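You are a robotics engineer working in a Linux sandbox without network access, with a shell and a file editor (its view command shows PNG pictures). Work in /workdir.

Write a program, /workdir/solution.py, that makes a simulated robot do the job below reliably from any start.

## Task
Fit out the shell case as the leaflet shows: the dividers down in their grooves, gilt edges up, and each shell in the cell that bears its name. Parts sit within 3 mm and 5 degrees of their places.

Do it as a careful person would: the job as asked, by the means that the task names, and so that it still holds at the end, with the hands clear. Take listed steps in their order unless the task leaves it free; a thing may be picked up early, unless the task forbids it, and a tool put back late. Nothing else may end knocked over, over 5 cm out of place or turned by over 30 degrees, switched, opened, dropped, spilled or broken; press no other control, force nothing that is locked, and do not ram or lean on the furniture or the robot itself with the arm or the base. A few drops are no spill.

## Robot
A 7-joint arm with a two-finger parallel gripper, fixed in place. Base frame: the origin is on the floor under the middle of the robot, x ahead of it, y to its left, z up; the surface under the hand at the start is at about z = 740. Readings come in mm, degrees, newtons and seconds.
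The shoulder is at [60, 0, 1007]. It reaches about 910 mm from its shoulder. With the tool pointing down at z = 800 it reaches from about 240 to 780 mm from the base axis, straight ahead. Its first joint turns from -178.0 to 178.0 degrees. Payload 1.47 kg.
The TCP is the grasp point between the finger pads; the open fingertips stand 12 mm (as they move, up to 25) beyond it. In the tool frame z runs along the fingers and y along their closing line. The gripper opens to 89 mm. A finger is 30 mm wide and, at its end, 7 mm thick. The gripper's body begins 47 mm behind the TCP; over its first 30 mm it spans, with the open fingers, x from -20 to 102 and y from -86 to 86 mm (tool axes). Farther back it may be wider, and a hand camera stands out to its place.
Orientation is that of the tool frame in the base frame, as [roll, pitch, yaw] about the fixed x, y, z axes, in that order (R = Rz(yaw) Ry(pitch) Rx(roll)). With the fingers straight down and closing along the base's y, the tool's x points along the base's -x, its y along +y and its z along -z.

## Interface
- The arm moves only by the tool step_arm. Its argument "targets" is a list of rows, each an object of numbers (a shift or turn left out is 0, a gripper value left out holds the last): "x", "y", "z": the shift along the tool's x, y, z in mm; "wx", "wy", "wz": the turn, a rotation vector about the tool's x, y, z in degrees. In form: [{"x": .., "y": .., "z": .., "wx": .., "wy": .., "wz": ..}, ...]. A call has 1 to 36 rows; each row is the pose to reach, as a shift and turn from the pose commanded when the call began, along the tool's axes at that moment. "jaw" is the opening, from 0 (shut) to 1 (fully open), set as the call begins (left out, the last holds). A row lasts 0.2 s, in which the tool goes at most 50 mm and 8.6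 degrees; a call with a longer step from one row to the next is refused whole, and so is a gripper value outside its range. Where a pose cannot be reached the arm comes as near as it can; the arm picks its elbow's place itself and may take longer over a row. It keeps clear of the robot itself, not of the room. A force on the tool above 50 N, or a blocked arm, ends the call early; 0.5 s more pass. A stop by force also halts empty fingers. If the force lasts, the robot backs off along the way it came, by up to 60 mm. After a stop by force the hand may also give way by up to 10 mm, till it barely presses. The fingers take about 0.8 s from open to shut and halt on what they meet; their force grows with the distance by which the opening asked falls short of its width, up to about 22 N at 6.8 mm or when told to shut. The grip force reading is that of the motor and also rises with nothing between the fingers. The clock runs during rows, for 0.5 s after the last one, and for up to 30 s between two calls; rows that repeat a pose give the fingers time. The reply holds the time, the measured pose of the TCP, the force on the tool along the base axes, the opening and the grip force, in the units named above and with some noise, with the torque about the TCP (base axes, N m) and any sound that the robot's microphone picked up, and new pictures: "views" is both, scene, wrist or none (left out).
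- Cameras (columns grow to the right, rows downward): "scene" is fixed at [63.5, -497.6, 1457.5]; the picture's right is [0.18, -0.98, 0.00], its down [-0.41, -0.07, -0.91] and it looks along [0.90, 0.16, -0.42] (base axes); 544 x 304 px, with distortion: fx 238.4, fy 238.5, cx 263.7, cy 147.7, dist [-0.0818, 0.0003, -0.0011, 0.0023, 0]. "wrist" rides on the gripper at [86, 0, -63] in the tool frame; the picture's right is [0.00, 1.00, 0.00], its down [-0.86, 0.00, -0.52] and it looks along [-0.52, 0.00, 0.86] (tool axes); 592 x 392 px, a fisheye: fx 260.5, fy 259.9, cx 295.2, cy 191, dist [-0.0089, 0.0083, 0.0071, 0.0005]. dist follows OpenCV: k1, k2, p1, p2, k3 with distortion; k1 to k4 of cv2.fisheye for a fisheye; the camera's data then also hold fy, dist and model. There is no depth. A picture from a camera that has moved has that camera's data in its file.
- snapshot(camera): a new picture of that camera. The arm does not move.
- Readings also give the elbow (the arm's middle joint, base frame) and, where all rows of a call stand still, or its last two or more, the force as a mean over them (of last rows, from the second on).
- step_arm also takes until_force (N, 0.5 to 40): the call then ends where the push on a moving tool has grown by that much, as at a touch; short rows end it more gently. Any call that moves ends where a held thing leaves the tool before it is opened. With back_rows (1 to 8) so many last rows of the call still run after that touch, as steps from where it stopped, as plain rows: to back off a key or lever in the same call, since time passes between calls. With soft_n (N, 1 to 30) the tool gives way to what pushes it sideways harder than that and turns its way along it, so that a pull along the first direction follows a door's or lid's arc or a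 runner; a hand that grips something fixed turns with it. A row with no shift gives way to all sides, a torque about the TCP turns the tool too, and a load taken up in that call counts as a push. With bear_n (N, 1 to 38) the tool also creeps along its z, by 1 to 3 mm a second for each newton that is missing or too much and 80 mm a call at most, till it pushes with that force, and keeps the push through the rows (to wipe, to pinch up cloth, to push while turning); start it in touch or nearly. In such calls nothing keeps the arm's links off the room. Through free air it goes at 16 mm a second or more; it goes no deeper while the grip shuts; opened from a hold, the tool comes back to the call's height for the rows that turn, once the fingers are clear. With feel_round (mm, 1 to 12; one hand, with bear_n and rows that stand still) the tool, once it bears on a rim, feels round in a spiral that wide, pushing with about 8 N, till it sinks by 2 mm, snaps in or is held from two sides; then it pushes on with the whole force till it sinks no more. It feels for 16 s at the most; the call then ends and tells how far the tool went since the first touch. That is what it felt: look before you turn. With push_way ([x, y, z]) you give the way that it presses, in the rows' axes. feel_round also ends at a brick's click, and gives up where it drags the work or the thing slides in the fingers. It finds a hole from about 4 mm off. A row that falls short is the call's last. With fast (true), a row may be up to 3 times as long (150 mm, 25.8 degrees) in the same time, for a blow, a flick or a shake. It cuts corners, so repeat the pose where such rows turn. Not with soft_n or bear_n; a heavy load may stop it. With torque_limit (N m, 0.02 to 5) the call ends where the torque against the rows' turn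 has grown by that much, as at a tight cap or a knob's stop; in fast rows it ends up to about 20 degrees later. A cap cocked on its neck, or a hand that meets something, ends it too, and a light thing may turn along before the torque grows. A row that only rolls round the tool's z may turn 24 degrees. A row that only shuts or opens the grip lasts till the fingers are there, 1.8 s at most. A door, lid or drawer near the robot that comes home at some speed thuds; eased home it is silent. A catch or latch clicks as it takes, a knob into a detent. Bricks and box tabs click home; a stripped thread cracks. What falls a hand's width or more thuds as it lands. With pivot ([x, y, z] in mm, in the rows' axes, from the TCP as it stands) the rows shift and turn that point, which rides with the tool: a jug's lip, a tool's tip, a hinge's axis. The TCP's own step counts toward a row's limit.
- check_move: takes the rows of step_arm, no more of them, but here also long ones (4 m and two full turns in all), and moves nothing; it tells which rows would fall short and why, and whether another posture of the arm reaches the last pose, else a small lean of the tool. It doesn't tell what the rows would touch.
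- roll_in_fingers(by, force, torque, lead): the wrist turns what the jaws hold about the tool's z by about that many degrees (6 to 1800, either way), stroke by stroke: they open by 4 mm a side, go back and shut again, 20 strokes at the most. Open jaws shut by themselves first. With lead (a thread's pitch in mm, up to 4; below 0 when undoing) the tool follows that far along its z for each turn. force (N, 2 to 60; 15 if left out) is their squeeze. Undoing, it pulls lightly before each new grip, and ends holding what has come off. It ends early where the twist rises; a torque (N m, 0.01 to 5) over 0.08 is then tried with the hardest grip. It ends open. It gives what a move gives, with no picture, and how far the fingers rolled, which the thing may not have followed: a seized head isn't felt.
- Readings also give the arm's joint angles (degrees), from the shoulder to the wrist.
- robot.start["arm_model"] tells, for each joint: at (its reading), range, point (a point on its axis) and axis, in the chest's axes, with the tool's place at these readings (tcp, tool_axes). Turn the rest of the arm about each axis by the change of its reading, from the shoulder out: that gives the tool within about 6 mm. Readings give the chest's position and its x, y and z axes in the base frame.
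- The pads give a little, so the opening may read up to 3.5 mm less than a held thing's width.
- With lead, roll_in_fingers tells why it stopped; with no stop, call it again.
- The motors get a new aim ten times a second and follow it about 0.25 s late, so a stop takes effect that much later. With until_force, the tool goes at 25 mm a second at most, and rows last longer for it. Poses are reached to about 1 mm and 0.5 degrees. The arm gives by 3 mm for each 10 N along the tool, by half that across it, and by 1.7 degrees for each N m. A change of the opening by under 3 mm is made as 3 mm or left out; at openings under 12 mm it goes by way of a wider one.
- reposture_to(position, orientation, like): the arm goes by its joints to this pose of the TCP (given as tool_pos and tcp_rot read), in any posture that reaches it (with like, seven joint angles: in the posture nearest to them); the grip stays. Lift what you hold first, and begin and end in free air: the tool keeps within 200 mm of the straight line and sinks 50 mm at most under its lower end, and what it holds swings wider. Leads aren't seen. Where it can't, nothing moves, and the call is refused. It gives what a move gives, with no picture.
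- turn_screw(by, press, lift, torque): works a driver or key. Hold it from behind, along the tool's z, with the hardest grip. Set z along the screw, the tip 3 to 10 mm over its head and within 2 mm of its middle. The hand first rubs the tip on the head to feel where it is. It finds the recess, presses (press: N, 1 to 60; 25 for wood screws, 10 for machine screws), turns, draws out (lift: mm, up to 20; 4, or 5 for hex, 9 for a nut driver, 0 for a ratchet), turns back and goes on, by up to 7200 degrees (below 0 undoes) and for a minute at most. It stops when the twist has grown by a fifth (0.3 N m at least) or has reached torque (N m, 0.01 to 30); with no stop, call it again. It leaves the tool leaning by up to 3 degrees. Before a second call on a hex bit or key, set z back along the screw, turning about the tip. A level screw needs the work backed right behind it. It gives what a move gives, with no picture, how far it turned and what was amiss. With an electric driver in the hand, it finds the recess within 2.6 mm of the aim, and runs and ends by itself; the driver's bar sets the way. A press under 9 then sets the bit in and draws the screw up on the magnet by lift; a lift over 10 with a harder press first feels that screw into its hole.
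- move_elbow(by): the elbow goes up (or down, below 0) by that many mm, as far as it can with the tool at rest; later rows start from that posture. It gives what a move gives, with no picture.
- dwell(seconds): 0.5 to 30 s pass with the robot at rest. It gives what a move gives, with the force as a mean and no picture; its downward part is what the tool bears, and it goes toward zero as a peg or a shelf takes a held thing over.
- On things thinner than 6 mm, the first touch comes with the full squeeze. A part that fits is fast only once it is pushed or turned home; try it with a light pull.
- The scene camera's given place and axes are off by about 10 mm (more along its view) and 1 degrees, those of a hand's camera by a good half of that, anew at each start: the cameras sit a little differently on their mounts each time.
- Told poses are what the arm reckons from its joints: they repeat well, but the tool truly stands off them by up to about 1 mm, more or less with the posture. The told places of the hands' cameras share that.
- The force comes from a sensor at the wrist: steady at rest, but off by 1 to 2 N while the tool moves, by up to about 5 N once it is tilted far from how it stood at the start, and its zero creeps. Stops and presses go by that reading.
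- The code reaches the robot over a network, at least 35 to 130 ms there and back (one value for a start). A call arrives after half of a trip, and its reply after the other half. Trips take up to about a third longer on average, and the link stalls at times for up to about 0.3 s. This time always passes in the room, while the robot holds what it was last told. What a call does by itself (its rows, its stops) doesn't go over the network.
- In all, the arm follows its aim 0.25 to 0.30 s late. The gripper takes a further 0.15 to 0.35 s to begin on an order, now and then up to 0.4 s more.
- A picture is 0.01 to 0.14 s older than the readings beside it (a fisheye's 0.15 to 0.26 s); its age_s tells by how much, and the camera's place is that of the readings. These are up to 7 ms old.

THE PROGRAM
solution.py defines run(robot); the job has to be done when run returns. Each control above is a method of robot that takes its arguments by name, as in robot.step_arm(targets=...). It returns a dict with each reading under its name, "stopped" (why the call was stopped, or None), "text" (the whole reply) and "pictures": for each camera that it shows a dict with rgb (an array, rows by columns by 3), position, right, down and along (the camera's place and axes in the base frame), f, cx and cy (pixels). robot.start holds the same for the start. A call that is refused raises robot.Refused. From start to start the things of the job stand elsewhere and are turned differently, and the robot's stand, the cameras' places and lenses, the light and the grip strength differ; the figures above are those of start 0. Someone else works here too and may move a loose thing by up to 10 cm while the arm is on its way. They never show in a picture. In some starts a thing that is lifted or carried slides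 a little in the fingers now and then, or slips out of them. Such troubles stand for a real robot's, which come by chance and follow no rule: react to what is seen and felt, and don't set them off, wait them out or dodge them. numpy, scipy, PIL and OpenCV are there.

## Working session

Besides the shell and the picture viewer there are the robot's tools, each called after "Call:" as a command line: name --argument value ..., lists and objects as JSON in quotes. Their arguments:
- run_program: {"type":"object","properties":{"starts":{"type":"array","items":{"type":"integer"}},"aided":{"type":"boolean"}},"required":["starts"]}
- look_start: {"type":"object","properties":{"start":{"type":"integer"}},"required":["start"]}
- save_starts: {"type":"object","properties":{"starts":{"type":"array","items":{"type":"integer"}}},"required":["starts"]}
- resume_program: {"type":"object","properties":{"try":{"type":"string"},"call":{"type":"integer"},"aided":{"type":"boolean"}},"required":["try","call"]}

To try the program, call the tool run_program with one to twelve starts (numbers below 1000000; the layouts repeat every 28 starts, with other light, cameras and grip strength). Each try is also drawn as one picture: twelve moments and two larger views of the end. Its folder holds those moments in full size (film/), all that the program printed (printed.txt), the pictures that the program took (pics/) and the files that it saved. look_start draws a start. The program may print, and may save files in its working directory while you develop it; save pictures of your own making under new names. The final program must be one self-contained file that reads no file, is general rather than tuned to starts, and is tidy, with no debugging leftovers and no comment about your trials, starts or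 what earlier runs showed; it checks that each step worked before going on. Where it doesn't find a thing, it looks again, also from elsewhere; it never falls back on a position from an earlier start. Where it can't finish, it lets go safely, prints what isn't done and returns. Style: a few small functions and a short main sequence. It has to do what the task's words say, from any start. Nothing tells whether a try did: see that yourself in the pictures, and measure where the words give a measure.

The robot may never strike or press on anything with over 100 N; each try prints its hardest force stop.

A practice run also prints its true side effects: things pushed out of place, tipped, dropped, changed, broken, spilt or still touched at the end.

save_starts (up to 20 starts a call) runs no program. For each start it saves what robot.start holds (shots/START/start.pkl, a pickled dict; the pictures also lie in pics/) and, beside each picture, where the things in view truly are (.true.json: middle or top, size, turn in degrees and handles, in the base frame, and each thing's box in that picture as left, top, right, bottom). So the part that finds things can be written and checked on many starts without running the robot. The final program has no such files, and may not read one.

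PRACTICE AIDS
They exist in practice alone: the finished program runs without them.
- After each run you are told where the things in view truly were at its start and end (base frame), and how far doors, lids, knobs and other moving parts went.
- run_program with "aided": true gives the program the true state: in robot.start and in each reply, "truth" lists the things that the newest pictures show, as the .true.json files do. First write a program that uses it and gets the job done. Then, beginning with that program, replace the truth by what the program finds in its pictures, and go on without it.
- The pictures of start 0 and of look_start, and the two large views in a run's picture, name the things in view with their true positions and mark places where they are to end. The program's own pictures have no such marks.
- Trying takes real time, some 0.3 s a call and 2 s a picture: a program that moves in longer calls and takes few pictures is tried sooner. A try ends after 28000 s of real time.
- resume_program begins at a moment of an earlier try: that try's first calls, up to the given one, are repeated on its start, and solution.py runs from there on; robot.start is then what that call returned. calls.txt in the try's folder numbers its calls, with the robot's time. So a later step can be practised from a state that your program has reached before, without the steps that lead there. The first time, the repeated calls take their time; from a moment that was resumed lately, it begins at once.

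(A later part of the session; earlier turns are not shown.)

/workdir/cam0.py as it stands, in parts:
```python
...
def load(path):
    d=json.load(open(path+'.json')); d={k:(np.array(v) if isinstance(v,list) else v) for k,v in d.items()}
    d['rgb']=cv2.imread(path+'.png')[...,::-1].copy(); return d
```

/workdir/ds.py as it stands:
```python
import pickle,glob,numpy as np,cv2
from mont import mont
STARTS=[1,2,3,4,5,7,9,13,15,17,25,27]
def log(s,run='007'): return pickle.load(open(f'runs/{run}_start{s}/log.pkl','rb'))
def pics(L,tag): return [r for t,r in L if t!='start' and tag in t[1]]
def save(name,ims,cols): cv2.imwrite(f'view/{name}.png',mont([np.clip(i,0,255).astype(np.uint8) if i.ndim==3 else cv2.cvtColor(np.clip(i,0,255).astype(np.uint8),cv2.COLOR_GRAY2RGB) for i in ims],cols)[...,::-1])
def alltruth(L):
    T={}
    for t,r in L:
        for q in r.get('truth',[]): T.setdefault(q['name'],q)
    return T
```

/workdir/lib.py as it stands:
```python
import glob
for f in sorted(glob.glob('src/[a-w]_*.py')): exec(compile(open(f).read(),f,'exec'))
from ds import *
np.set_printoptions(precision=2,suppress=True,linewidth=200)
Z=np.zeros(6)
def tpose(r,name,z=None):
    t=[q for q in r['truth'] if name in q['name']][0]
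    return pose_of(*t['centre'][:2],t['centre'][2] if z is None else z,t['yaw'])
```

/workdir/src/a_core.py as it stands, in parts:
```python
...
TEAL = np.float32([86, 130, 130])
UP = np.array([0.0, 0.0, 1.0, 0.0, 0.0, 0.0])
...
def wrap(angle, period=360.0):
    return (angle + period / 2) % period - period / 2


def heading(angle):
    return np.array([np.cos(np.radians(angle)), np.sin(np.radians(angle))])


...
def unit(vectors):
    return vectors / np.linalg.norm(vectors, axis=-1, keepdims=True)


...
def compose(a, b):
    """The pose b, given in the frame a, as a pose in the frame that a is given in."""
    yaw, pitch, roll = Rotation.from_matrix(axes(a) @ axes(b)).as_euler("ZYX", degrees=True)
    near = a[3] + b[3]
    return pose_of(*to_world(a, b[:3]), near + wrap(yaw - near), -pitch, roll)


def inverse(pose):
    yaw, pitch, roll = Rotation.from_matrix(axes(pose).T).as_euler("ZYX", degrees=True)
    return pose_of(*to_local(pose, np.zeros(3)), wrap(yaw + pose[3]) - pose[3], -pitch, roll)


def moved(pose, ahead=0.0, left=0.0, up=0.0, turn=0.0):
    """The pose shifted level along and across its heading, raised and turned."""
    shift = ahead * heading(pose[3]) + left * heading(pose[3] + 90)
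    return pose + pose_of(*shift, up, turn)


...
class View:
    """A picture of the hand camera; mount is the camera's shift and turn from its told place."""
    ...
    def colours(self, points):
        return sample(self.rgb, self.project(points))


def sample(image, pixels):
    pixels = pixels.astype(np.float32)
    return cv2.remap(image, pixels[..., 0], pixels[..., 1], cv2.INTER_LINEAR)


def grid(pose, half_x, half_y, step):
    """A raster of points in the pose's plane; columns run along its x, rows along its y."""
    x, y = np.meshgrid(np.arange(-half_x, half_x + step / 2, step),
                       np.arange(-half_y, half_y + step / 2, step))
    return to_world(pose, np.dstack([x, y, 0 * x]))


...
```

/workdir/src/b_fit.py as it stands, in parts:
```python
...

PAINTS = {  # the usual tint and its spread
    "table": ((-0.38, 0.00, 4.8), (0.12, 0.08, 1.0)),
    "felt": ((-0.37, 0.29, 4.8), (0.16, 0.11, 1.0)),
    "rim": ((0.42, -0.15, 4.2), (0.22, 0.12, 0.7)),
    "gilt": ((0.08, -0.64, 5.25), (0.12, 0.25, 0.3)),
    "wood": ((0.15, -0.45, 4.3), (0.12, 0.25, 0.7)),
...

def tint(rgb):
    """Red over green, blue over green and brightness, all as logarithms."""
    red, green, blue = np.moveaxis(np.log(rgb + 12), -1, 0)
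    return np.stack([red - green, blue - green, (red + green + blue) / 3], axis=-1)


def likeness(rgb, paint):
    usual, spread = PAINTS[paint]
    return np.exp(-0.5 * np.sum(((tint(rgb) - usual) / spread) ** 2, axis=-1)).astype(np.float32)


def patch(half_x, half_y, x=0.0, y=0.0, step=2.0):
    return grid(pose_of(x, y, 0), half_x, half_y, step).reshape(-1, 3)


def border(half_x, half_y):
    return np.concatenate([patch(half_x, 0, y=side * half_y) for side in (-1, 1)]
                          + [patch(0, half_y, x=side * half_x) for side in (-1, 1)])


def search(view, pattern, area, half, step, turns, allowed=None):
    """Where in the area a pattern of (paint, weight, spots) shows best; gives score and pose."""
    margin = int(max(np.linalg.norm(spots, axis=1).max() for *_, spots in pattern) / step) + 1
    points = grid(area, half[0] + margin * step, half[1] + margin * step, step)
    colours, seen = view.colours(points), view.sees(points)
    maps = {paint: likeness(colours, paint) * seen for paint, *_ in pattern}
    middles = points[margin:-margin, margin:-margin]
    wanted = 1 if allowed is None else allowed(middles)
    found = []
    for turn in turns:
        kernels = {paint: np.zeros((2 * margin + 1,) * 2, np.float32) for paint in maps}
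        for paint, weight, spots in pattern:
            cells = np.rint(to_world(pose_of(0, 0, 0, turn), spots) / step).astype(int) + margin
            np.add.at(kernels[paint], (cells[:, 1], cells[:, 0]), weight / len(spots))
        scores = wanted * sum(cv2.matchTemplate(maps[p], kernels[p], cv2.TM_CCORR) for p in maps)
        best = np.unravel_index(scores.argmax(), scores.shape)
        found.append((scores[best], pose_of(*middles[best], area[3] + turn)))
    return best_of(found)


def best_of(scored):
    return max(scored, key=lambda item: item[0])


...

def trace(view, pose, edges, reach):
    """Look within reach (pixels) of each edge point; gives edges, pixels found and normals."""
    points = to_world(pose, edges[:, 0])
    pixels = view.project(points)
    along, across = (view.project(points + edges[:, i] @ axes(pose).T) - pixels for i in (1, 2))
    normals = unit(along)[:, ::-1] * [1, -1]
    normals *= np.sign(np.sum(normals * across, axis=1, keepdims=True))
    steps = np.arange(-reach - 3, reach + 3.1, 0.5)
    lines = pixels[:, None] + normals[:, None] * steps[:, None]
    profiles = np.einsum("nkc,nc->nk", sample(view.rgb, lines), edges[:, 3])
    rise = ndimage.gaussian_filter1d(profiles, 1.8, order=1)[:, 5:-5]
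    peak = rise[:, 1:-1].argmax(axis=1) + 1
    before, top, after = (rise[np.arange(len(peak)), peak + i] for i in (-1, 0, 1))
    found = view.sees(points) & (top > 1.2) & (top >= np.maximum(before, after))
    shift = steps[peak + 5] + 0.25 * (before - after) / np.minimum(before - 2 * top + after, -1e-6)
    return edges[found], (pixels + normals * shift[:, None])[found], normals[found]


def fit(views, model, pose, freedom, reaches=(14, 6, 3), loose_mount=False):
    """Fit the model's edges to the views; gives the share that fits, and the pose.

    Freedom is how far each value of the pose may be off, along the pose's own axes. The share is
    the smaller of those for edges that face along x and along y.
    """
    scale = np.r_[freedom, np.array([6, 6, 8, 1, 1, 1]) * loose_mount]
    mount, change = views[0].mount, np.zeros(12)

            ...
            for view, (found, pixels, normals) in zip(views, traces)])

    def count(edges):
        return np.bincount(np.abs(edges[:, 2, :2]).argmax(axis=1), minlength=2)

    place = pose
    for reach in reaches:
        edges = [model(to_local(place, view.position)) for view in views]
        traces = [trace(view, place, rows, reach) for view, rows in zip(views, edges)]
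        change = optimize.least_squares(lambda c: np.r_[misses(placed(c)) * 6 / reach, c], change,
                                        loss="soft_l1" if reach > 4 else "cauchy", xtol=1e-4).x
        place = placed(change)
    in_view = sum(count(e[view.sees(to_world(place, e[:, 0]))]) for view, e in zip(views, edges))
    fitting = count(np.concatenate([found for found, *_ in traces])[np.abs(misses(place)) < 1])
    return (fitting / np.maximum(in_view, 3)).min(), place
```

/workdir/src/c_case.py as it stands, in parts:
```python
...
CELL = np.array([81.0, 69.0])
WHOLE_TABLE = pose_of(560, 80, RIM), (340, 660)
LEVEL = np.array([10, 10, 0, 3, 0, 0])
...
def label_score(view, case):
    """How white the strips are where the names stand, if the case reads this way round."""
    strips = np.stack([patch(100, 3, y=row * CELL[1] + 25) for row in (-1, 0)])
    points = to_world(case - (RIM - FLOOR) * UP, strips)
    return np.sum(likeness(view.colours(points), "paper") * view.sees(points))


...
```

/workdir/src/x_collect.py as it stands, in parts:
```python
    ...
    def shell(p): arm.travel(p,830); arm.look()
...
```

View /workdir/view/a.png

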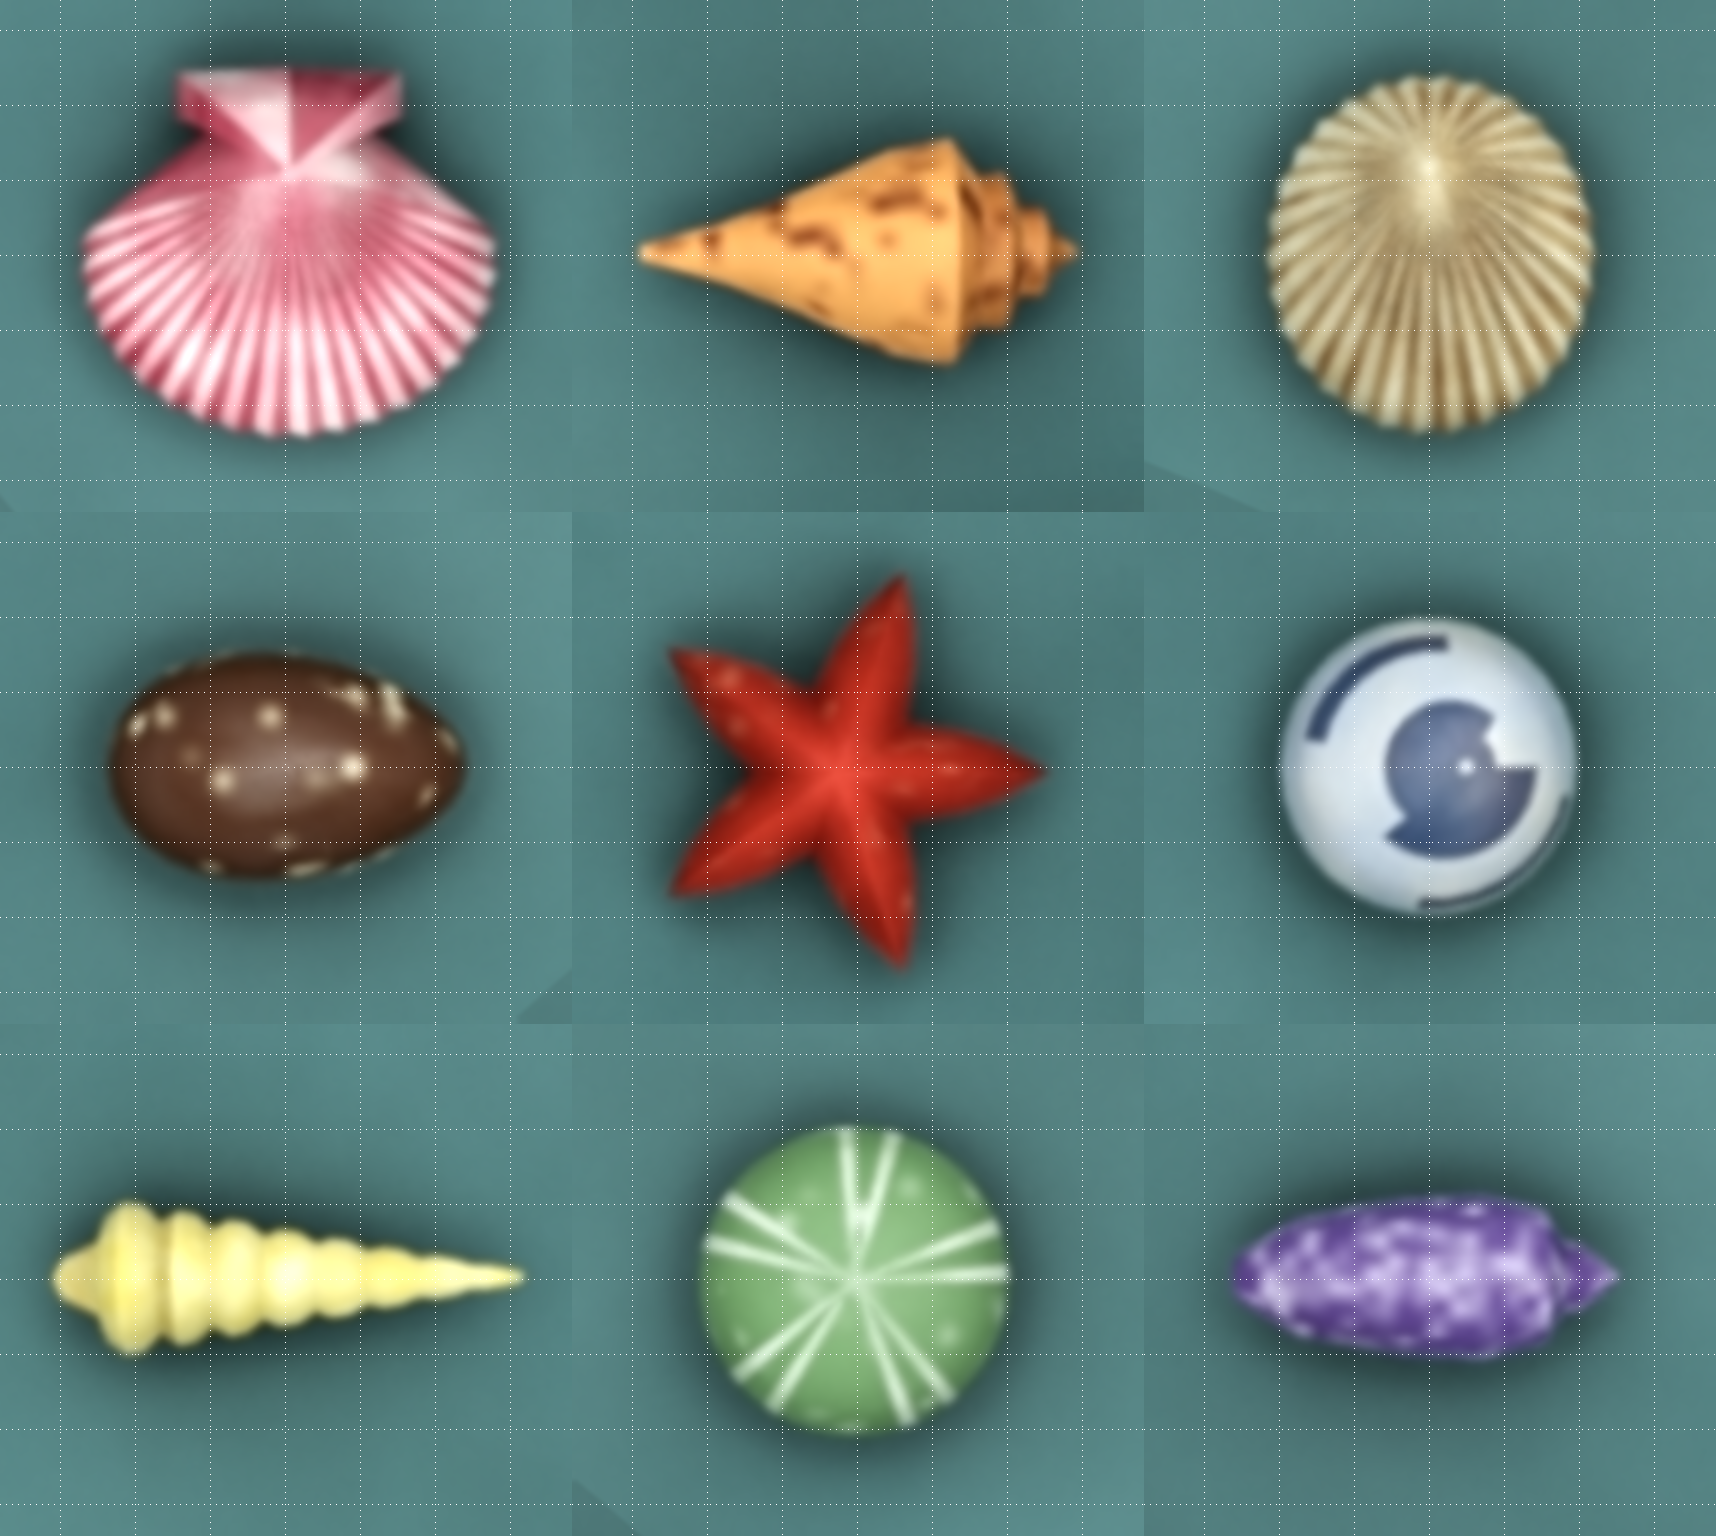

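```bash
cd /workdir && cat > t.py <<'E'
from lib import *
AV=pickle.load(open('avg.pkl','rb')); st=.2
def at(img,x,y): return sample(img,np.stack([(x+38)/st,(y+34)/st],-1))
for n,av in AV.items():
    s=np.median(av[150:190,170:210].reshape(-1,3),0); b=TEAL/np.linalg.norm(TEAL)
    c=unit(s-(s@b)*b); im=(av@c).astype(np.float32)
    lum=np.log((av[...,0]+12)/(av[...,2]+12)) if n not in ('olive','moon','scallop') else np.log((av[...,0]+12)/(av[...,1]+12))
    inner=np.median(lum[150:190,170:210]); outer=np.median(lum[:20])
    m=(np.abs(lum-outer)>0.45*abs(inner-outer))
    if n=='starfish': m=np.abs(lum-outer)>.6
    m=ndimage.binary_fill_holes(m); lab,k=ndimage.label(m); m=lab==lab[170,190]
    cs=max(cv2.findContours(m.astype(np.uint8),cv2.RETR_EXTERNAL,cv2.CHAIN_APPROX_NONE)[0],key=len)
    P=cs[:,0]*st-[38,34]; mid=(P.max(0)+P.min(0))/2
    Q=cv2.approxPolyDP(cs,2.5,True)[:,0]*st-[38,34]-mid
    print(n,s.round(),'size',np.ptp(P,axis=0),'mid',mid,[tuple(q) for q in (Q*2).round().__truediv__(2).tolist()])
ims=[]
for n in ('cockle','cowrie','starfish','moon','urchin','olive'):
    g=np.log(AV[n][...,1]+12).astype(np.float32); h=cv2.GaussianBlur(g,(0,0),2)-cv2.GaussianBlur(g,(0,0),10)
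    o=cv2.resize(128+h*(900 if n in('starfish','urchin') else 400),None,fx=1.5,fy=1.5)[::-1].copy()
    for k in range(-30,31,10):
        o[:,int((k+38)/st*1.5)][::6]=255; o[int((34-k)/st*1.5)][::6]=255
    ims.append(o)
    if n in('cowrie','starfish','urchin'):
        pk=(h==ndimage.maximum_filter(h,15))&(h>.025); y,x=np.nonzero(pk); o=np.argsort(-h[y,x])
        print(n,[(round(x[i]*st-38,1),round(y[i]*st-34,1),round(float(h[y[i],x[i]]),2)) for i in o if np.hypot(x[i]*st-38,y[i]*st-34)<21][:45].__repr__().replace('np.float64',''))
    if n=='cockle':
        a=np.arange(0,360,.25); 
        for f in (.9,.7):
            p=at(h,(f*21.7*np.cos(np.radians(a)))[None],(11*(1-f)+f*23.7*np.sin(np.radians(a)))[None])[0]
            print(a[(p==ndimage.maximum_filter1d(p,25,mode='wrap'))])
save('a',ims,3)
E
python3 t.py
```

```text
scallop [198. 115. 130.] size [55.  49.6] mid [0.3 0.6] [(-19.0, -18.5), (-22.5, -15.0), (-26.5, -7.5), (-27.5, 1.5), (-23.0, 6.5), (-13.0, 15.0), (-15.5, 18.5), (-15.0, 23.0), (-14.5, 24.0), (-8.0, 24.0), (-2.5, 25.0), (14.0, 24.0), (15.0, 22.5), (15.5, 18.0), (13.5, 15.0), (25.5, 4.5), (27.5, 2.0), (27.0, -6.0), (23.5, -14.0), (16.5, -20.0), (8.5, -24.0), (6.0, -23.5), (4.0, -24.5), (-7.0, -24.0), (-15.5, -21.0)]
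whelk [226. 164.  94.] size [58.6 30.4] mid [0.1 0.6] [(29.5, 0.0), (24.5, -6.0), (21.5, -7.5), (20.0, -10.0), (16.0, -11.0), (12.5, -15.0), (3.5, -14.0), (-12.5, -7.0), (-27.5, -2.0), (-29.5, -1.0), (-28.5, 1.5), (-12.0, 6.5), (3.5, 14.0), (10.0, 15.0), (12.5, 15.0), (16.5, 11.0), (19.5, 10.5), (21.5, 7.5), (24.5, 6.0)]
cockle [151. 134.  98.] size [44.  47.8] mid [0.2 0.3] [(-3.0, -24.0), (-10.5, -21.0), (-14.5, -18.0), (-18.0, -14.0), (-21.5, -5.0), (-21.5, 5.0), (-19.5, 11.0), (-14.0, 18.5), (-7.0, 23.0), (-2.5, 24.0), (2.5, 24.0), (7.0, 23.0), (11.0, 21.0), (18.0, 14.0), (21.5, 5.5), (21.5, -5.0), (18.0, -14.0), (14.5, -18.5), (7.0, -23.0), (3.0, -24.0)]
cowrie [121.  97.  84.] size [47.8 30.8] mid [0.1 0.2] [(-23.5, -2.5), (-23.5, 3.5), (-21.0, 8.5), (-16.0, 12.5), (-7.0, 15.5), (1.5, 15.0), (13.5, 12.0), (21.5, 6.0), (24.0, 1.0), (22.5, -4.0), (19.0, -8.0), (13.0, -12.0), (2.0, -15.0), (-7.5, -15.0), (-14.5, -13.0), (-21.0, -8.5)]
starfish [187.  55.  41.] size [49.4 52. ] mid [-0.1 -0.6] [(-24.5, -16.0), (-24.5, -15.0), (-22.5, -9.5), (-16.0, -1.5), (-15.5, 0.5), (-22.0, 9.0), (-24.5, 16.0), (-24.0, 16.5), (-17.5, 16.0), (-6.5, 12.0), (-0.5, 21.0), (4.0, 25.0), (6.0, 26.0), (8.0, 20.5), (7.5, 7.5), (19.0, 4.0), (24.5, 0.5), (24.0, -1.0), (18.5, -4.0), (7.5, -7.5), (8.0, -19.0), (6.5, -25.5), (5.0, -26.0), (0.0, -21.5), (-6.5, -12.0), (-17.5, -16.0)]
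moon [ 97. 112. 138.] size [39.8 39.8] mid [-0.1  0.3] [(-2.0, -20.0), (-10.5, -17.5), (-15.5, -12.5), (-19.5, -4.5), (-19.5, 3.0), (-16.5, 11.0), (-11.5, 16.5), (-6.5, 19.0), (-3.0, 20.0), (3.0, 20.0), (10.0, 17.5), (16.0, 11.5), (19.5, 4.5), (20.0, -2.0), (18.5, -7.5), (16.5, -11.5), (13.5, -14.5), (6.5, -19.0), (3.0, -20.0)]
turret [227. 222. 152.] size [63.2 21. ] mid [0.2 0.3] [(-31.5, -1.0), (-31.0, 2.5), (-27.0, 5.0), (-24.5, 8.5), (-22.0, 10.5), (-20.0, 10.5), (-17.0, 9.0), (-13.5, 9.5), (-10.0, 8.0), (-6.0, 8.5), (-3.0, 7.0), (1.0, 7.0), (4.0, 5.5), (7.0, 6.0), (10.5, 4.5), (14.5, 4.5), (18.0, 3.5), (28.5, 2.0), (31.5, 0.5), (31.0, -1.0), (18.0, -3.5), (14.5, -4.5), (11.0, -4.5), (7.0, -6.0), (4.0, -5.5), (0.0, -7.0), (-3.0, -7.0), (-6.0, -8.5), (-10.0, -8.0), (-13.0, -9.5), (-17.0, -9.0), (-19.5, -10.5), (-23.0, -9.5), (-26.0, -6.0), (-30.0, -3.5)]
urchin [156. 188. 149.] size [41.8 41.6] mid [-0.3  0. ] [(-1.5, -21.0), (-11.0, -18.0), (-16.5, -13.0), (-20.0, -6.0), (-21.0, 0.0), (-20.5, 5.0), (-17.5, 12.0), (-13.5, 15.5), (-8.5, 19.0), (-0.5, 21.0), (6.0, 20.0), (13.5, 15.5), (16.5, 12.0), (19.5, 7.0), (21.0, 0.5), (19.0, -8.0), (17.0, -12.0), (12.5, -16.5), (7.5, -19.5)]
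olive [149. 133. 182.] size [51.6 22. ] mid [-0.6  0.4] [(26.0, -0.0), (22.0, -4.0), (18.5, -5.0), (16.0, -9.0), (8.0, -11.0), (-4.0, -10.5), (-16.5, -8.0), (-24.0, -4.0), (-26.0, -1.5), (-25.0, 3.0), (-17.0, 8.0), (-3.0, 10.5), (8.0, 11.0), (15.5, 9.0), (18.5, 5.0), (21.5, 4.0)]
[  4.75  17.25  29.5   41.25  53.    64.5   76.    87.5   98.25 109.75 121.   132.75 144.75 157.25 169.   181.25 193.25 205.75 218.   230.5  242.75 254.75 267.25 279.5  291.75 303.75 316.25 328.75
 340.5  352.75]
[  7.25  19.5   31.75  43.75  54.75  66.    77.    87.    98.25 108.5  120.   131.25 142.5  154.75 167.   179.5  192.   204.5  217.25 229.75 242.5  254.75 267.75 279.75 292.5  304.5  317.5  330.
 342.75 355.5 ]
cowrie [((-19.8), (5.6), 0.59), ((9.2), (9.6), 0.58), ((9.2), (0.2), 0.57), ((-16.0), (7.0), 0.55), ((14.6), (7.6), 0.52), ((-2.0), (7.0), 0.5), ((-8.4), (-1.8), 0.46), ((18.8), (-3.6), 0.43), ((2.2), (-13.6), 0.39), ((-0.2), (-10.0), 0.35), ((-9.8), (-13.2), 0.27), ((13.4), (-11.4), 0.26), ((8.6), (-13.4), 0.23), ((-12.6), (1.6), 0.22), ((4.0), (-1.6), 0.21), ((-15.2), (13.4), 0.17), ((1.0), (15.8), 0.17), ((-8.0), (15.6), 0.17), ((18.0), (-9.6), 0.11), ((-15.6), (-13.6), 0.1), ((0.0), (0.2), 0.1), ((-3.8), (-16.0), 0.09), ((7.4), (15.2), 0.07), ((-3.0), (-4.6), 0.06), ((-16.6), (-4.4), 0.06), ((-7.4), (6.0), 0.03), ((15.4), (-1.0), 0.03)]
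starfish [((-17.2), (11.6), 0.31), ((12.4), (-0.2), 0.31), ((2.2), (-9.2), 0.23), ((-15.8), (5.6), 0.22), ((6.2), (-2.6), 0.21), ((-3.4), (8.0), 0.2), ((6.6), (-17.8), 0.14), ((-11.6), (6.4), 0.14), ((-12.2), (-7.8), 0.13), ((2.2), (-14.4), 0.13), ((-14.4), (-9.4), 0.13), ((-9.8), (-6.4), 0.13), ((-5.6), (-3.2), 0.12), ((-5.2), (1.2), 0.12), ((-2.8), (-1.2), 0.12), ((-1.4), (-3.8), 0.12), ((-16.4), (-4.4), 0.11), ((9.8), (3.0), 0.1), ((-1.4), (2.4), 0.1), ((1.4), (10.0), 0.1), ((19.4), (4.2), 0.1), ((0.6), (-0.8), 0.09), ((6.6), (2.8), 0.08), ((2.6), (18.6), 0.08), ((-2.8), (18.6), 0.08), ((8.6), (17.4), 0.08), ((16.0), (-6.8), 0.06), ((9.0), (-9.0), 0.06), ((8.6), (12.6), 0.06), ((-7.0), (13.0), 0.06), ((-7.4), (-14.4), 0.06), ((-18.4), (1.4), 0.05), ((9.4), (-12.6), 0.05), ((-10.0), (11.2), 0.05), ((9.2), (8.0), 0.04), ((-12.4), (15.0), 0.04), ((-10.4), (14.2), 0.04), ((-6.6), (-19.2), 0.04), ((14.8), (-10.4), 0.03), ((15.2), (10.2), 0.03), ((12.6), (10.6), 0.03), ((14.0), (-13.4), 0.03), ((13.8), (15.0), 0.03)]
urchin [((18.8), (1.0), 0.33), ((-16.6), (10.4), 0.32), ((17.6), (6.8), 0.32), ((-19.0), (4.8), 0.3), ((6.4), (-18.0), 0.28), ((-1.6), (19.4), 0.27), ((-15.4), (-12.2), 0.27), ((4.6), (18.6), 0.27), ((-10.8), (-16.2), 0.26), ((11.6), (-15.0), 0.26), ((15.2), (11.6), 0.17), ((-1.0), (-19.6), 0.16), ((18.8), (-3.8), 0.16), ((1.4), (8.4), 0.12), ((-5.6), (-18.0), 0.12), ((12.2), (-7.4), 0.11), ((-15.6), (-7.6), 0.1), ((7.2), (12.4), 0.09), ((-18.6), (-1.4), 0.07), ((10.2), (16.0), 0.07), ((-8.4), (17.2), 0.06), ((-0.2), (-0.2), 0.06), ((-19.0), (-6.6), 0.06), ((16.4), (-9.6), 0.05), ((0.2), (3.8), 0.05), ((1.2), (-2.6), 0.05), ((-11.8), (15.0), 0.05), ((-6.6), (11.6), 0.04), ((-7.0), (-1.2), 0.03)]
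```

View /workdir/view/a.png

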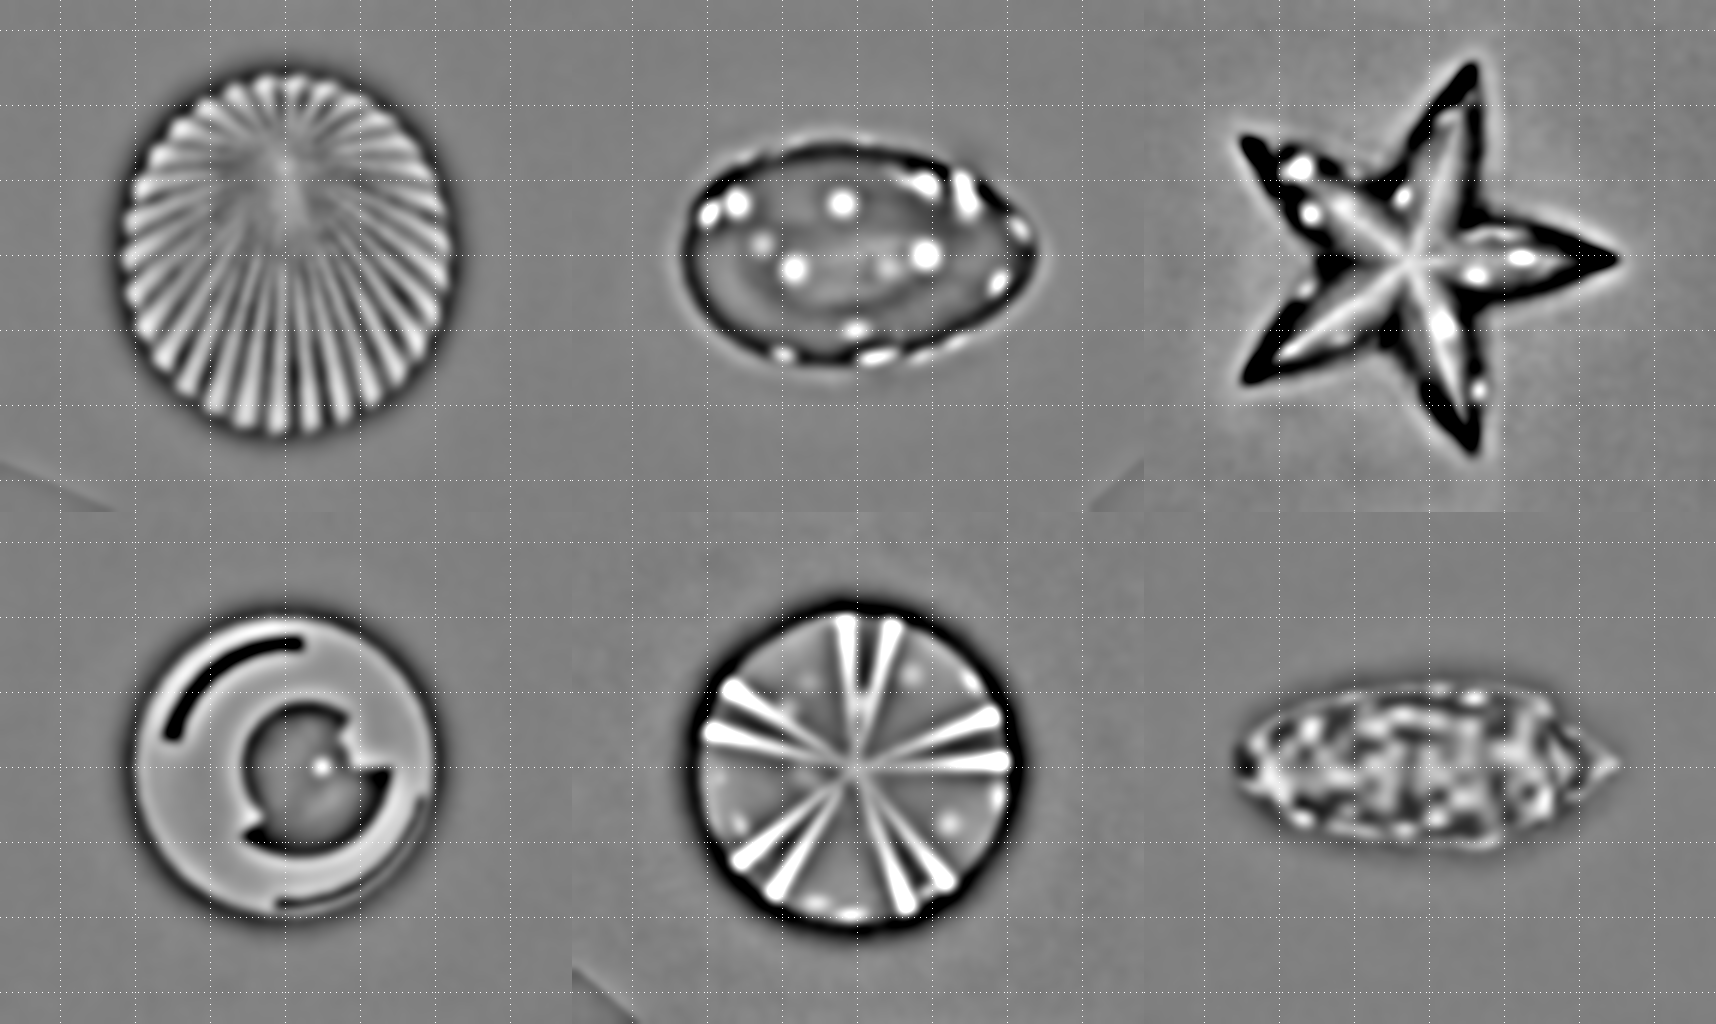

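```bash
cd /workdir && cat > src/e_shellsee.py <<'E'


# ---------------------------------------------------------------- the shells

def arc(half_x, half_y, angles, x=0.0, y=0.0):
    return heading(np.array(angles)).T * [half_x, half_y] + [x, y]


def mirrored(*half):
    return np.r_[half, np.array(half[::-1]) * [1, -1]]


def fivefold(*points):
    return np.concatenate([np.array(points) @ [heading(a), heading(a + 90)] for a in range(0, 360, 72)])


class Shell:
    """A kind of shell, in the frame in which the leaflet shows it.

    Level is the height of its outline. Where the outline fits in several turns, the light marks
    (or dark ones, with a contrast of -1) tell them apart.
    """

    def __init__(self, name, cell, colour, height, level, outline, turns=1, marks=(), contrast=1):
        self.name, self.cell, self.height, self.level = name, CELL * cell, height, level
        self.turns, self.marks, self.contrast = turns, np.array(marks), contrast
        self.colour = np.float32(colour)
        ring = np.r_[outline, outline[:1]]
        along = np.r_[0, np.cumsum(np.linalg.norm(np.diff(ring, axis=0), axis=1))]
        steps = np.linspace(0, along[-1], 72, endpoint=False)
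        self.outline = np.c_[tuple(np.interp(steps, along, ring[:, i]) for i in (0, 1)) + (0 * steps,)]
        self.along = unit(np.roll(self.outline, -1, axis=0) - np.roll(self.outline, 1, axis=0))
        self.inward = np.cross(UP[:3], self.along)
        self.inward *= -np.sign(np.sum(self.inward * self.outline))
        PAINTS[name] = tint(self.colour), (0.12 + 0.2 * (name == "starfish"), 0.13, 0.6)

    def pattern(self):
        body = np.concatenate([self.outline * size for size in (0.3, 0.55, 0.7, 0.85)])
        return [(self.name, 1, body), (self.name, -0.7, self.outline - 4 * self.inward)]

    def edges(self, ground):
        """The outline, in a colour channel that is blind to shadows on this ground."""
        channel = 2 * unit(self.colour - (self.colour @ unit(ground)) * unit(ground))
        return np.stack([self.outline, self.along, self.inward, 0 * self.along + channel], axis=1)


ROUND = range(0, 360, 10)
SHELLS = [
    Shell("scallop", (-1, 1), (220, 148, 160), 15, 2, mirrored(
        (24.3, 14.7), (18, 15), (15.3, 13), (2, 27.3), (-6, 26.8), (-13.7, 23.3), (-20.2, 16.3),
        (-23.7, 8), (-24.5, 1))[:, ::-1]),
    Shell("whelk", (0, 1), (205, 142, 80), 27, 13, mirrored(
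        (-29.3, 0.7), (-12, 6.7), (3.5, 14), (12.5, 15), (16, 11), (20, 10), (29.3, 0.5))),
    Shell("cockle", (1, 1), (165, 149, 111), 19, 3, arc(21.9, 23.9, ROUND), 2, np.concatenate(
        [arc(21.7 * f, 23.7 * f, range(3, 360, 12), y=14.5 * (1 - f)) for f in (0.6, 0.7, 0.8, 0.9)])),
    Shell("cowrie", (-1, 0), (88, 58, 44), 20, 8, mirrored(
        (-23.7, 3), (-21, 8.5), (-15.3, 12.7), (-7, 15.3), (2, 15), (13.3, 12), (19.3, 8), (23.8, 2)),
        2, [(-20, 5.5), (9, 9.5), (9, 0), (-16, 7), (14.5, 7.5), (-2, 7), (-8.5, -2), (19, -3.5)]),
    Shell("starfish", (0, 0), (155, 42, 32), 14, 3, fivefold((21.3, -4), (27.5, 0), (21.3, 4), (10.2, 7.4)),
          5, [(-14.6, 12.2), (15, 0.4), (4.8, -8.6), (-13.2, 6.2), (8.8, -2), (-0.8, 8.6), (9.2, -17.2)]),
    Shell("moon snail", (1, 0), (160, 176, 190), 21, 6, arc(19.9, 19.9, ROUND), 36, np.r_[
        arc(16.2, 16.2, range(86, 168, 4)), arc(11, 11, range(232, 360, 8), x=2)], -1),
    Shell("turret", (-1, -1), (210, 203, 128), 18, 9, mirrored(
        (-31.5, 1), (-30.3, 3.3), (-26.5, 5.3), (-23.5, 9.3), (-20.5, 10.3), (18, 3.5), (31.5, 0.7))),
    Shell("urchin", (0, -1), (135, 172, 128), 22, 8, arc(20.9, 20.9, ROUND), 36, np.r_[
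        fivefold(*np.concatenate([arc(r, r, (2.5, 20.5)) for r in (11, 14, 17)])),
        [(15.5, 11.6), (-0.7, -19.6), (19.1, -3.8), (1.7, 8.4), (-5.3, -18), (12.5, -7.4),
         (-15.3, -7.6), (7.5, 12.4)]]),
    Shell("olive", (1, -1), (122, 100, 165), 20, 10, mirrored(
        (-25.8, 1), (-24.3, 3.7), (-16.7, 8), (-3.5, 10.5), (8, 11), (15.7, 9), (18.5, 5), (25.8, 0.5))),
]


def turn_by_marks(view, shell, pose):
    """Of the turns that the outline allows, the one in which the shell's marks show best."""
    shade = np.log(view.colours(grid(pose, 32, 32, 0.25))[..., 1] + 12)
    detail = cv2.GaussianBlur(shade, (0, 0), 1.5) - cv2.GaussianBlur(shade, (0, 0), 8)
    turns = (np.arange(0, 360, 360 / shell.turns)[:, None] + np.arange(-6, 7)).ravel()
    marks = np.stack([shell.marks @ [heading(turn), heading(turn + 90)] for turn in turns])
    scores = [shell.contrast * sample(detail, (marks + shift[:2] + 32) * 4).mean(axis=1)
              for shift in patch(1, 1, step=0.5)]
    return moved(pose, turn=turns[np.max(scores, axis=0).argmax()])


def measure_shell(view, shell, near, reach=16, turns=range(0, 360, 6)):
    """The shell's pose, if it lies near there; near is at the height of what it lies on."""
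    area = near + shell.level * UP
    edges = shell.edges(np.median(view.colours(grid(area, 30, 30, 60)), axis=(0, 1)))
    score, pose = search(view, shell.pattern(), area, (reach, reach), 1, turns)
    share, pose = best_of(fit([view], lambda eye: edges, moved(pose, turn=turn), LEVEL, (6, 3))
                          for turn in (0, 180))
    if len(shell.marks):
        pose = turn_by_marks(view, shell, pose)
        share, pose = fit([view], lambda eye: edges, pose, [3, 3, 0, 1, 0, 0], (3, 3))
    return score, share, pose - shell.level * UP


def spot_shell(view, shell, allowed=None):
    pattern = shell.pattern() + [("table", 0.5, border(38, 38))]
    area, half = WHOLE_TABLE
    return search(view, pattern, area - 25 * UP, half, 3, range(0, 360 // min(shell.turns, 18), 20), allowed)
E
cat > t.py <<'E'
from lib import *
import time
SV=pickle.load(open('shellviews.pkl','rb'))
for sh in SHELLS:
    t0=time.time(); E=[]
    for s,r,m,p,d in SV[sh.name.split()[0]]:
        p=p.copy(); p[2]=740; v=View(r,m)
        sc,share,q=measure_shell(v,sh,p+[4,-5,0,33,0,0]); e=compose(inverse(p),q)
        E.append([sc,share,e[0],e[1],wrap(e[3])])
    E=np.array(E); print(sh.name,round(time.time()-t0,1),'score',E[:,0].min().round(2),E[:,0].max().round(2),'share',E[:,1].min().round(2),'xy',E[:,2:4].mean(0),E[:,2:4].std(0),'yaw',E[:,4].round(1))
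E
python3 t.py
```

```text
scallop 1.6 score 0.49 0.66 share 0.2 xy [0.18 0.08] [1.68 1.54] yaw [  0.1   0.1   0.6  62.5 112.1 113.5   0.3 -65.9  -0.3   0.    0.5 114.4]
whelk 1.9 score 0.33 0.76 share 0.12 xy [0.77 0.73] [1.66 1.12] yaw [-179.5 -179.2    0.8    0.5    0.9    0.6    0.6    0.6 -179.8   -0.    -0.5    0.5]
cockle 2.9 score 0.74 0.87 share 0.15 xy [0.21 0.23] [1.16 1.11] yaw [-1.6 11.5 -0.1  3.8 -9.8 15.5 -1.4 13.3 -0.6 -2.6  3.2 97.6]
cowrie 2.2 score 0.42 0.53 share 0.14 xy [-0.07  0.82] [1.32 1.5 ] yaw [   8.9   -0.7   -2.8    0.7   -0.9   -0.4   -0.9   -0.3   -1.  -138.1   -2.1    0.8]
starfish 1.8 score 0.31 0.74 share 0.63 xy [-2.56 -0.59] [0.97 1.2 ] yaw [ 0.4  0.3  0.1  0.3 -0.4  0.6  0.  -0.2 -0.4  0.3 -0.2 -0.1]
moon snail 2.2 score 0.6 0.74 share 0.54 xy [0.01 0.06] [1.09 1.11] yaw [ 0.3 -0.2  0.1  0.2 -0.3 -0.4  1.1  0.2 -0.2  0.4 -0.5 -0.8]
turret 1.7 score 0.53 0.78 share 0.11 xy [0.06 0.37] [1.44 1.04] yaw [ 0.1  1.2  0.3  0.5  0.7  0.5  0.4 -0.7 -0.5  0.2 -0.5  0.1]
urchin 2.3 score 0.61 0.69 share 0.51 xy [-0.51 -0.11] [1.23 1.17] yaw [1.4 0.6 1.  0.4 0.8 0.4 0.4 0.6 0.3 0.3 0.7 0.2]
olive 1.8 score 0.44 0.63 share 0.67 xy [-0.48  0.44] [0.91 0.98] yaw [ 0.2  0.1  0.6  0.6  0.3  0.2 -0.1  0.  -0.4  0.5 -0.6 -0.5]
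```

```bash
cd /workdir && python3 - <<'E'
s=open('src/b_fit.py').read()
a=s.index('PAINTS = {'); b=s.index('def patch(')
s=s[:a]+'''def tint(rgb):
    """Red over green, blue over green and brightness, all as logarithms."""
    red, green, blue = np.moveaxis(np.log(rgb + 12), -1, 0)
    return np.stack([red - green, blue - green, (red + green + blue) / 3], axis=-1)


def paint(usual, spread):
    """A function that tells how like this tint a colour is, from 0 to 1."""
    return lambda rgb: np.exp(-0.5 * np.sum(((tint(rgb) - usual) / spread) ** 2, axis=-1))


CLOTH = paint((-0.38, 0.00, 4.8), (0.12, 0.08, 1.0))
FELT = paint((-0.37, 0.29, 4.8), (0.16, 0.11, 1.0))
ROSEWOOD = paint((0.42, -0.15, 4.2), (0.22, 0.12, 0.7))
GOLD = paint((0.08, -0.64, 5.25), (0.12, 0.25, 0.3))
PAPER = paint((-0.03, -0.02, 5.3), (0.10, 0.08, 0.5))


'''+s[b:]
s=s.replace('''    maps = {paint: likeness(colours, paint) * seen for paint, *_ in pattern}
''','''    maps = {like: np.float32(like(colours) * seen) for like in {part[0] for part in pattern}}
''').replace('''        kernels = {paint: np.zeros((2 * margin + 1,) * 2, np.float32) for paint in maps}
        for paint, weight, spots in pattern:''','''        kernels = {like: np.zeros((2 * margin + 1,) * 2, np.float32) for like in maps}
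        for like, weight, spots in pattern:''').replace('kernels[paint]','kernels[like]')
# edges take a shade function index
s=s.replace('''    profiles = np.einsum("nkc,nc->nk", sample(view.rgb, lines), edges[:, 3])
''','''    profiles = np.einsum("nkc,nc->nk", shade(sample(view.rgb, lines)), edges[:, 3])
''').replace('def trace(view, pose, edges, reach):','def trace(view, pose, edges, reach, shade):').replace('trace(view, place, rows, reach)','trace(view, place, rows, reach, shade)').replace('reaches=(14, 6, 3), loose_mount=False):','reaches=(14, 6, 3), shade=np.asarray, loose_mount=False):')
open('src/b_fit.py','w').write(s)
for f in ('src/c_case.py','src/d_div.py'):
    s=open(f).read()
    for a,b in (('"felt"','FELT'),('"rim"','ROSEWOOD'),('"table"','CLOTH'),('"gilt"','GOLD')): s=s.replace(a,b)
    s=s.replace('likeness(view.colours(points), "paper")','PAPER(view.colours(points))').replace('"paper"','PAPER')
    open(f,'w').write(s)
s=open('src/e_shellsee.py').read()
a=s.index('        PAINTS[name]'); b=s.index('ROUND = ')
s=s[:a]+'''        self.paint = paint(tint(self.colour), (0.12 + 0.2 * (name == "starfish"), 0.13, 0.6))
        self.edges = np.stack([self.outline, self.along, self.inward, 0 * self.along + 40], axis=1)

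    def pattern(self, like):
        body = np.concatenate([self.outline * size for size in (0.3, 0.55, 0.7, 0.85)])
        return [(like, 1, body), (like, -0.7, self.outline - 4 * self.inward)]

    def against(self, ground):
        """A function that tells the shell (1) from this ground (0), in light or shadow."""
        way = unit(self.colour - (self.colour @ unit(ground)) * unit(ground))
        full = min(0.6 * unit(self.colour) @ way, 0.2)
        return lambda rgb: np.clip(rgb @ way / (np.linalg.norm(rgb, axis=-1) + 20) / full, 0, 1)


'''+s[b:]
a=s.index('def measure_shell'); 
s=s[:a]+'''def measure_shell(view, shell, near, reach=16):
    """The shell's pose, if it lies near there; near is at the height of what it lies on."""
    score, pose = search(view, shell.pattern(shell.paint), near + shell.level * UP, (reach, reach),
                         2, range(0, 360, 15))
    around = view.colours(grid(pose, 36, 36, 3)).reshape(-1, 3)
    solid = shell.against(np.average(around, axis=0, weights=CLOTH(around) + FELT(around) + 1e-9))
    rims = [(solid, side, shell.outline + 1.5 * side * shell.inward) for side in (1, -1)]
    pose = search(view, shell.pattern(solid) + rims, pose, (6, 6), 0.5, range(0, 360, 4))[1]

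    def refit(pose, freedom):
        return fit([view], lambda eye: shell.edges, pose, freedom, (3, 3),
                   shade=lambda rgb: solid(rgb)[..., None] * [1, 1, 1])

    share, pose = refit(pose, LEVEL)
    if len(shell.marks):
        share, pose = refit(turn_by_marks(view, shell, pose), [3, 3, 0, 0.5, 0, 0])
    return score, share, pose - shell.level * UP


def spot_shell(view, shell, allowed=None):
    pattern = shell.pattern(shell.paint) + [(CLOTH, 0.5, border(38, 38))]
    area, half = WHOLE_TABLE
    return search(view, pattern, area - 25 * UP, half, 3, range(0, 360 // min(shell.turns, 18), 20), allowed)
'''
s=s.replace('arc(21.9, 23.9, ROUND), 2,','arc(21.9, 23.9, ROUND), 36,').replace('(2.5, 20.5)','(3, 21)')
open('src/e_shellsee.py','w').write(s)
E
python3 t.py
```

```text
scallop 1.9 score 0.46 0.65 share 0.44 xy [0.07 0.14] [1.14 1.11] yaw [-3.5 -2.1  3.9 -1.4 -2.5  0.7 -4.8  1.4 -2.9 -2.4  4.7 -3. ]
whelk 2.3 score 0.32 0.74 share 0.0 xy [-0.73  0.5 ] [1.34 0.91] yaw [-1.1  0.7  0.4  0.4  0.9  1.2 -1.7  0.6  0.2 -0.3 -0.9  0.5]
cockle 2.8 score 0.73 0.86 share 0.5 xy [0.12 0.33] [1.18 1.09] yaw [ 0.3  0.4  0.  -1.1  0.1  0.4 -0.9 -0.6 -0.6  0.4  0.   0.3]
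cowrie 2.1 score 0.4 0.53 share 0.68 xy [0.04 0.28] [1.27 1.04] yaw [ 0.9  0.1 -0.3  0.6 -0.5  0.4 -0.4  0.1 -0.5  0.  -0.9  0.2]
starfish 2.9 score 0.31 0.74 share 0.32 xy [-2.56 -0.35] [1.33 1.53] yaw [ 2.3  0.5  0.2  0.1 -0.3  0.4 -0.1 -2.5 -0.1  0.3  0.2 -0.7]
moon snail 2.1 score 0.58 0.73 share 0.6 xy [-0.15  0.27] [1.1  1.17] yaw [ 0.3 -0.5  0.4 -0.   0.   0.   1.   0.  -1.6  0.   0.  -1. ]
turret 2.0 score 0.52 0.76 share 0.57 xy [0.15 0.26] [0.93 1.1 ] yaw [ 0.   1.1  0.7 -0.3  0.9  0.3 -0.8 -0.1 -0.5 -0.4  0.7 -0.1]
urchin 2.0 score 0.6 0.69 share 0.92 xy [-0.46 -0.08] [1.11 1.21] yaw [1.  0.2 1.  0.  0.  0.  0.  0.  0.  0.  0.  0. ]
olive 1.7 score 0.43 0.61 share 0.56 xy [-0.74  0.45] [0.7  1.03] yaw [-0.7  0.3  1.1  0.6 -0.6 -1.1 -1.7 -0.3  0.4  0.1 -1.9 -1.3]
```

```bash
cd /workdir && cat > t2.py <<'E'
from lib import *
SV=pickle.load(open('shellviews.pkl','rb')); ims=[]
for i in (0,1,4,8):
  sh=SHELLS[i]
  for mode in (0,1):
    for s,r,m,p,d in SV[sh.name.split()[0]][:9]:
        p=p.copy(); p[2]=740; v=View(r,m)
        sc,share,q=measure_shell(v,sh,p); q=q+sh.level*UP
        around=v.colours(grid(q,36,36,3)).reshape(-1,3)
        solid=sh.against(np.average(around,axis=0,weights=CLOTH(around)+FELT(around)+1e-9))
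        c=v.colours(grid(q,40,36,.4)); im=c.copy() if mode==0 else np.dstack([solid(c)*255]*3)
        for x,y,_ in sh.outline: im[int(round((y+36)/.4)),int(round((x+40)/.4))]=(0,255,0) if mode==0 else (255,0,0)
        ims.append(im[::-1])
save('a',ims,9)
E
python3 t2.py
```

```text
(no output)
```

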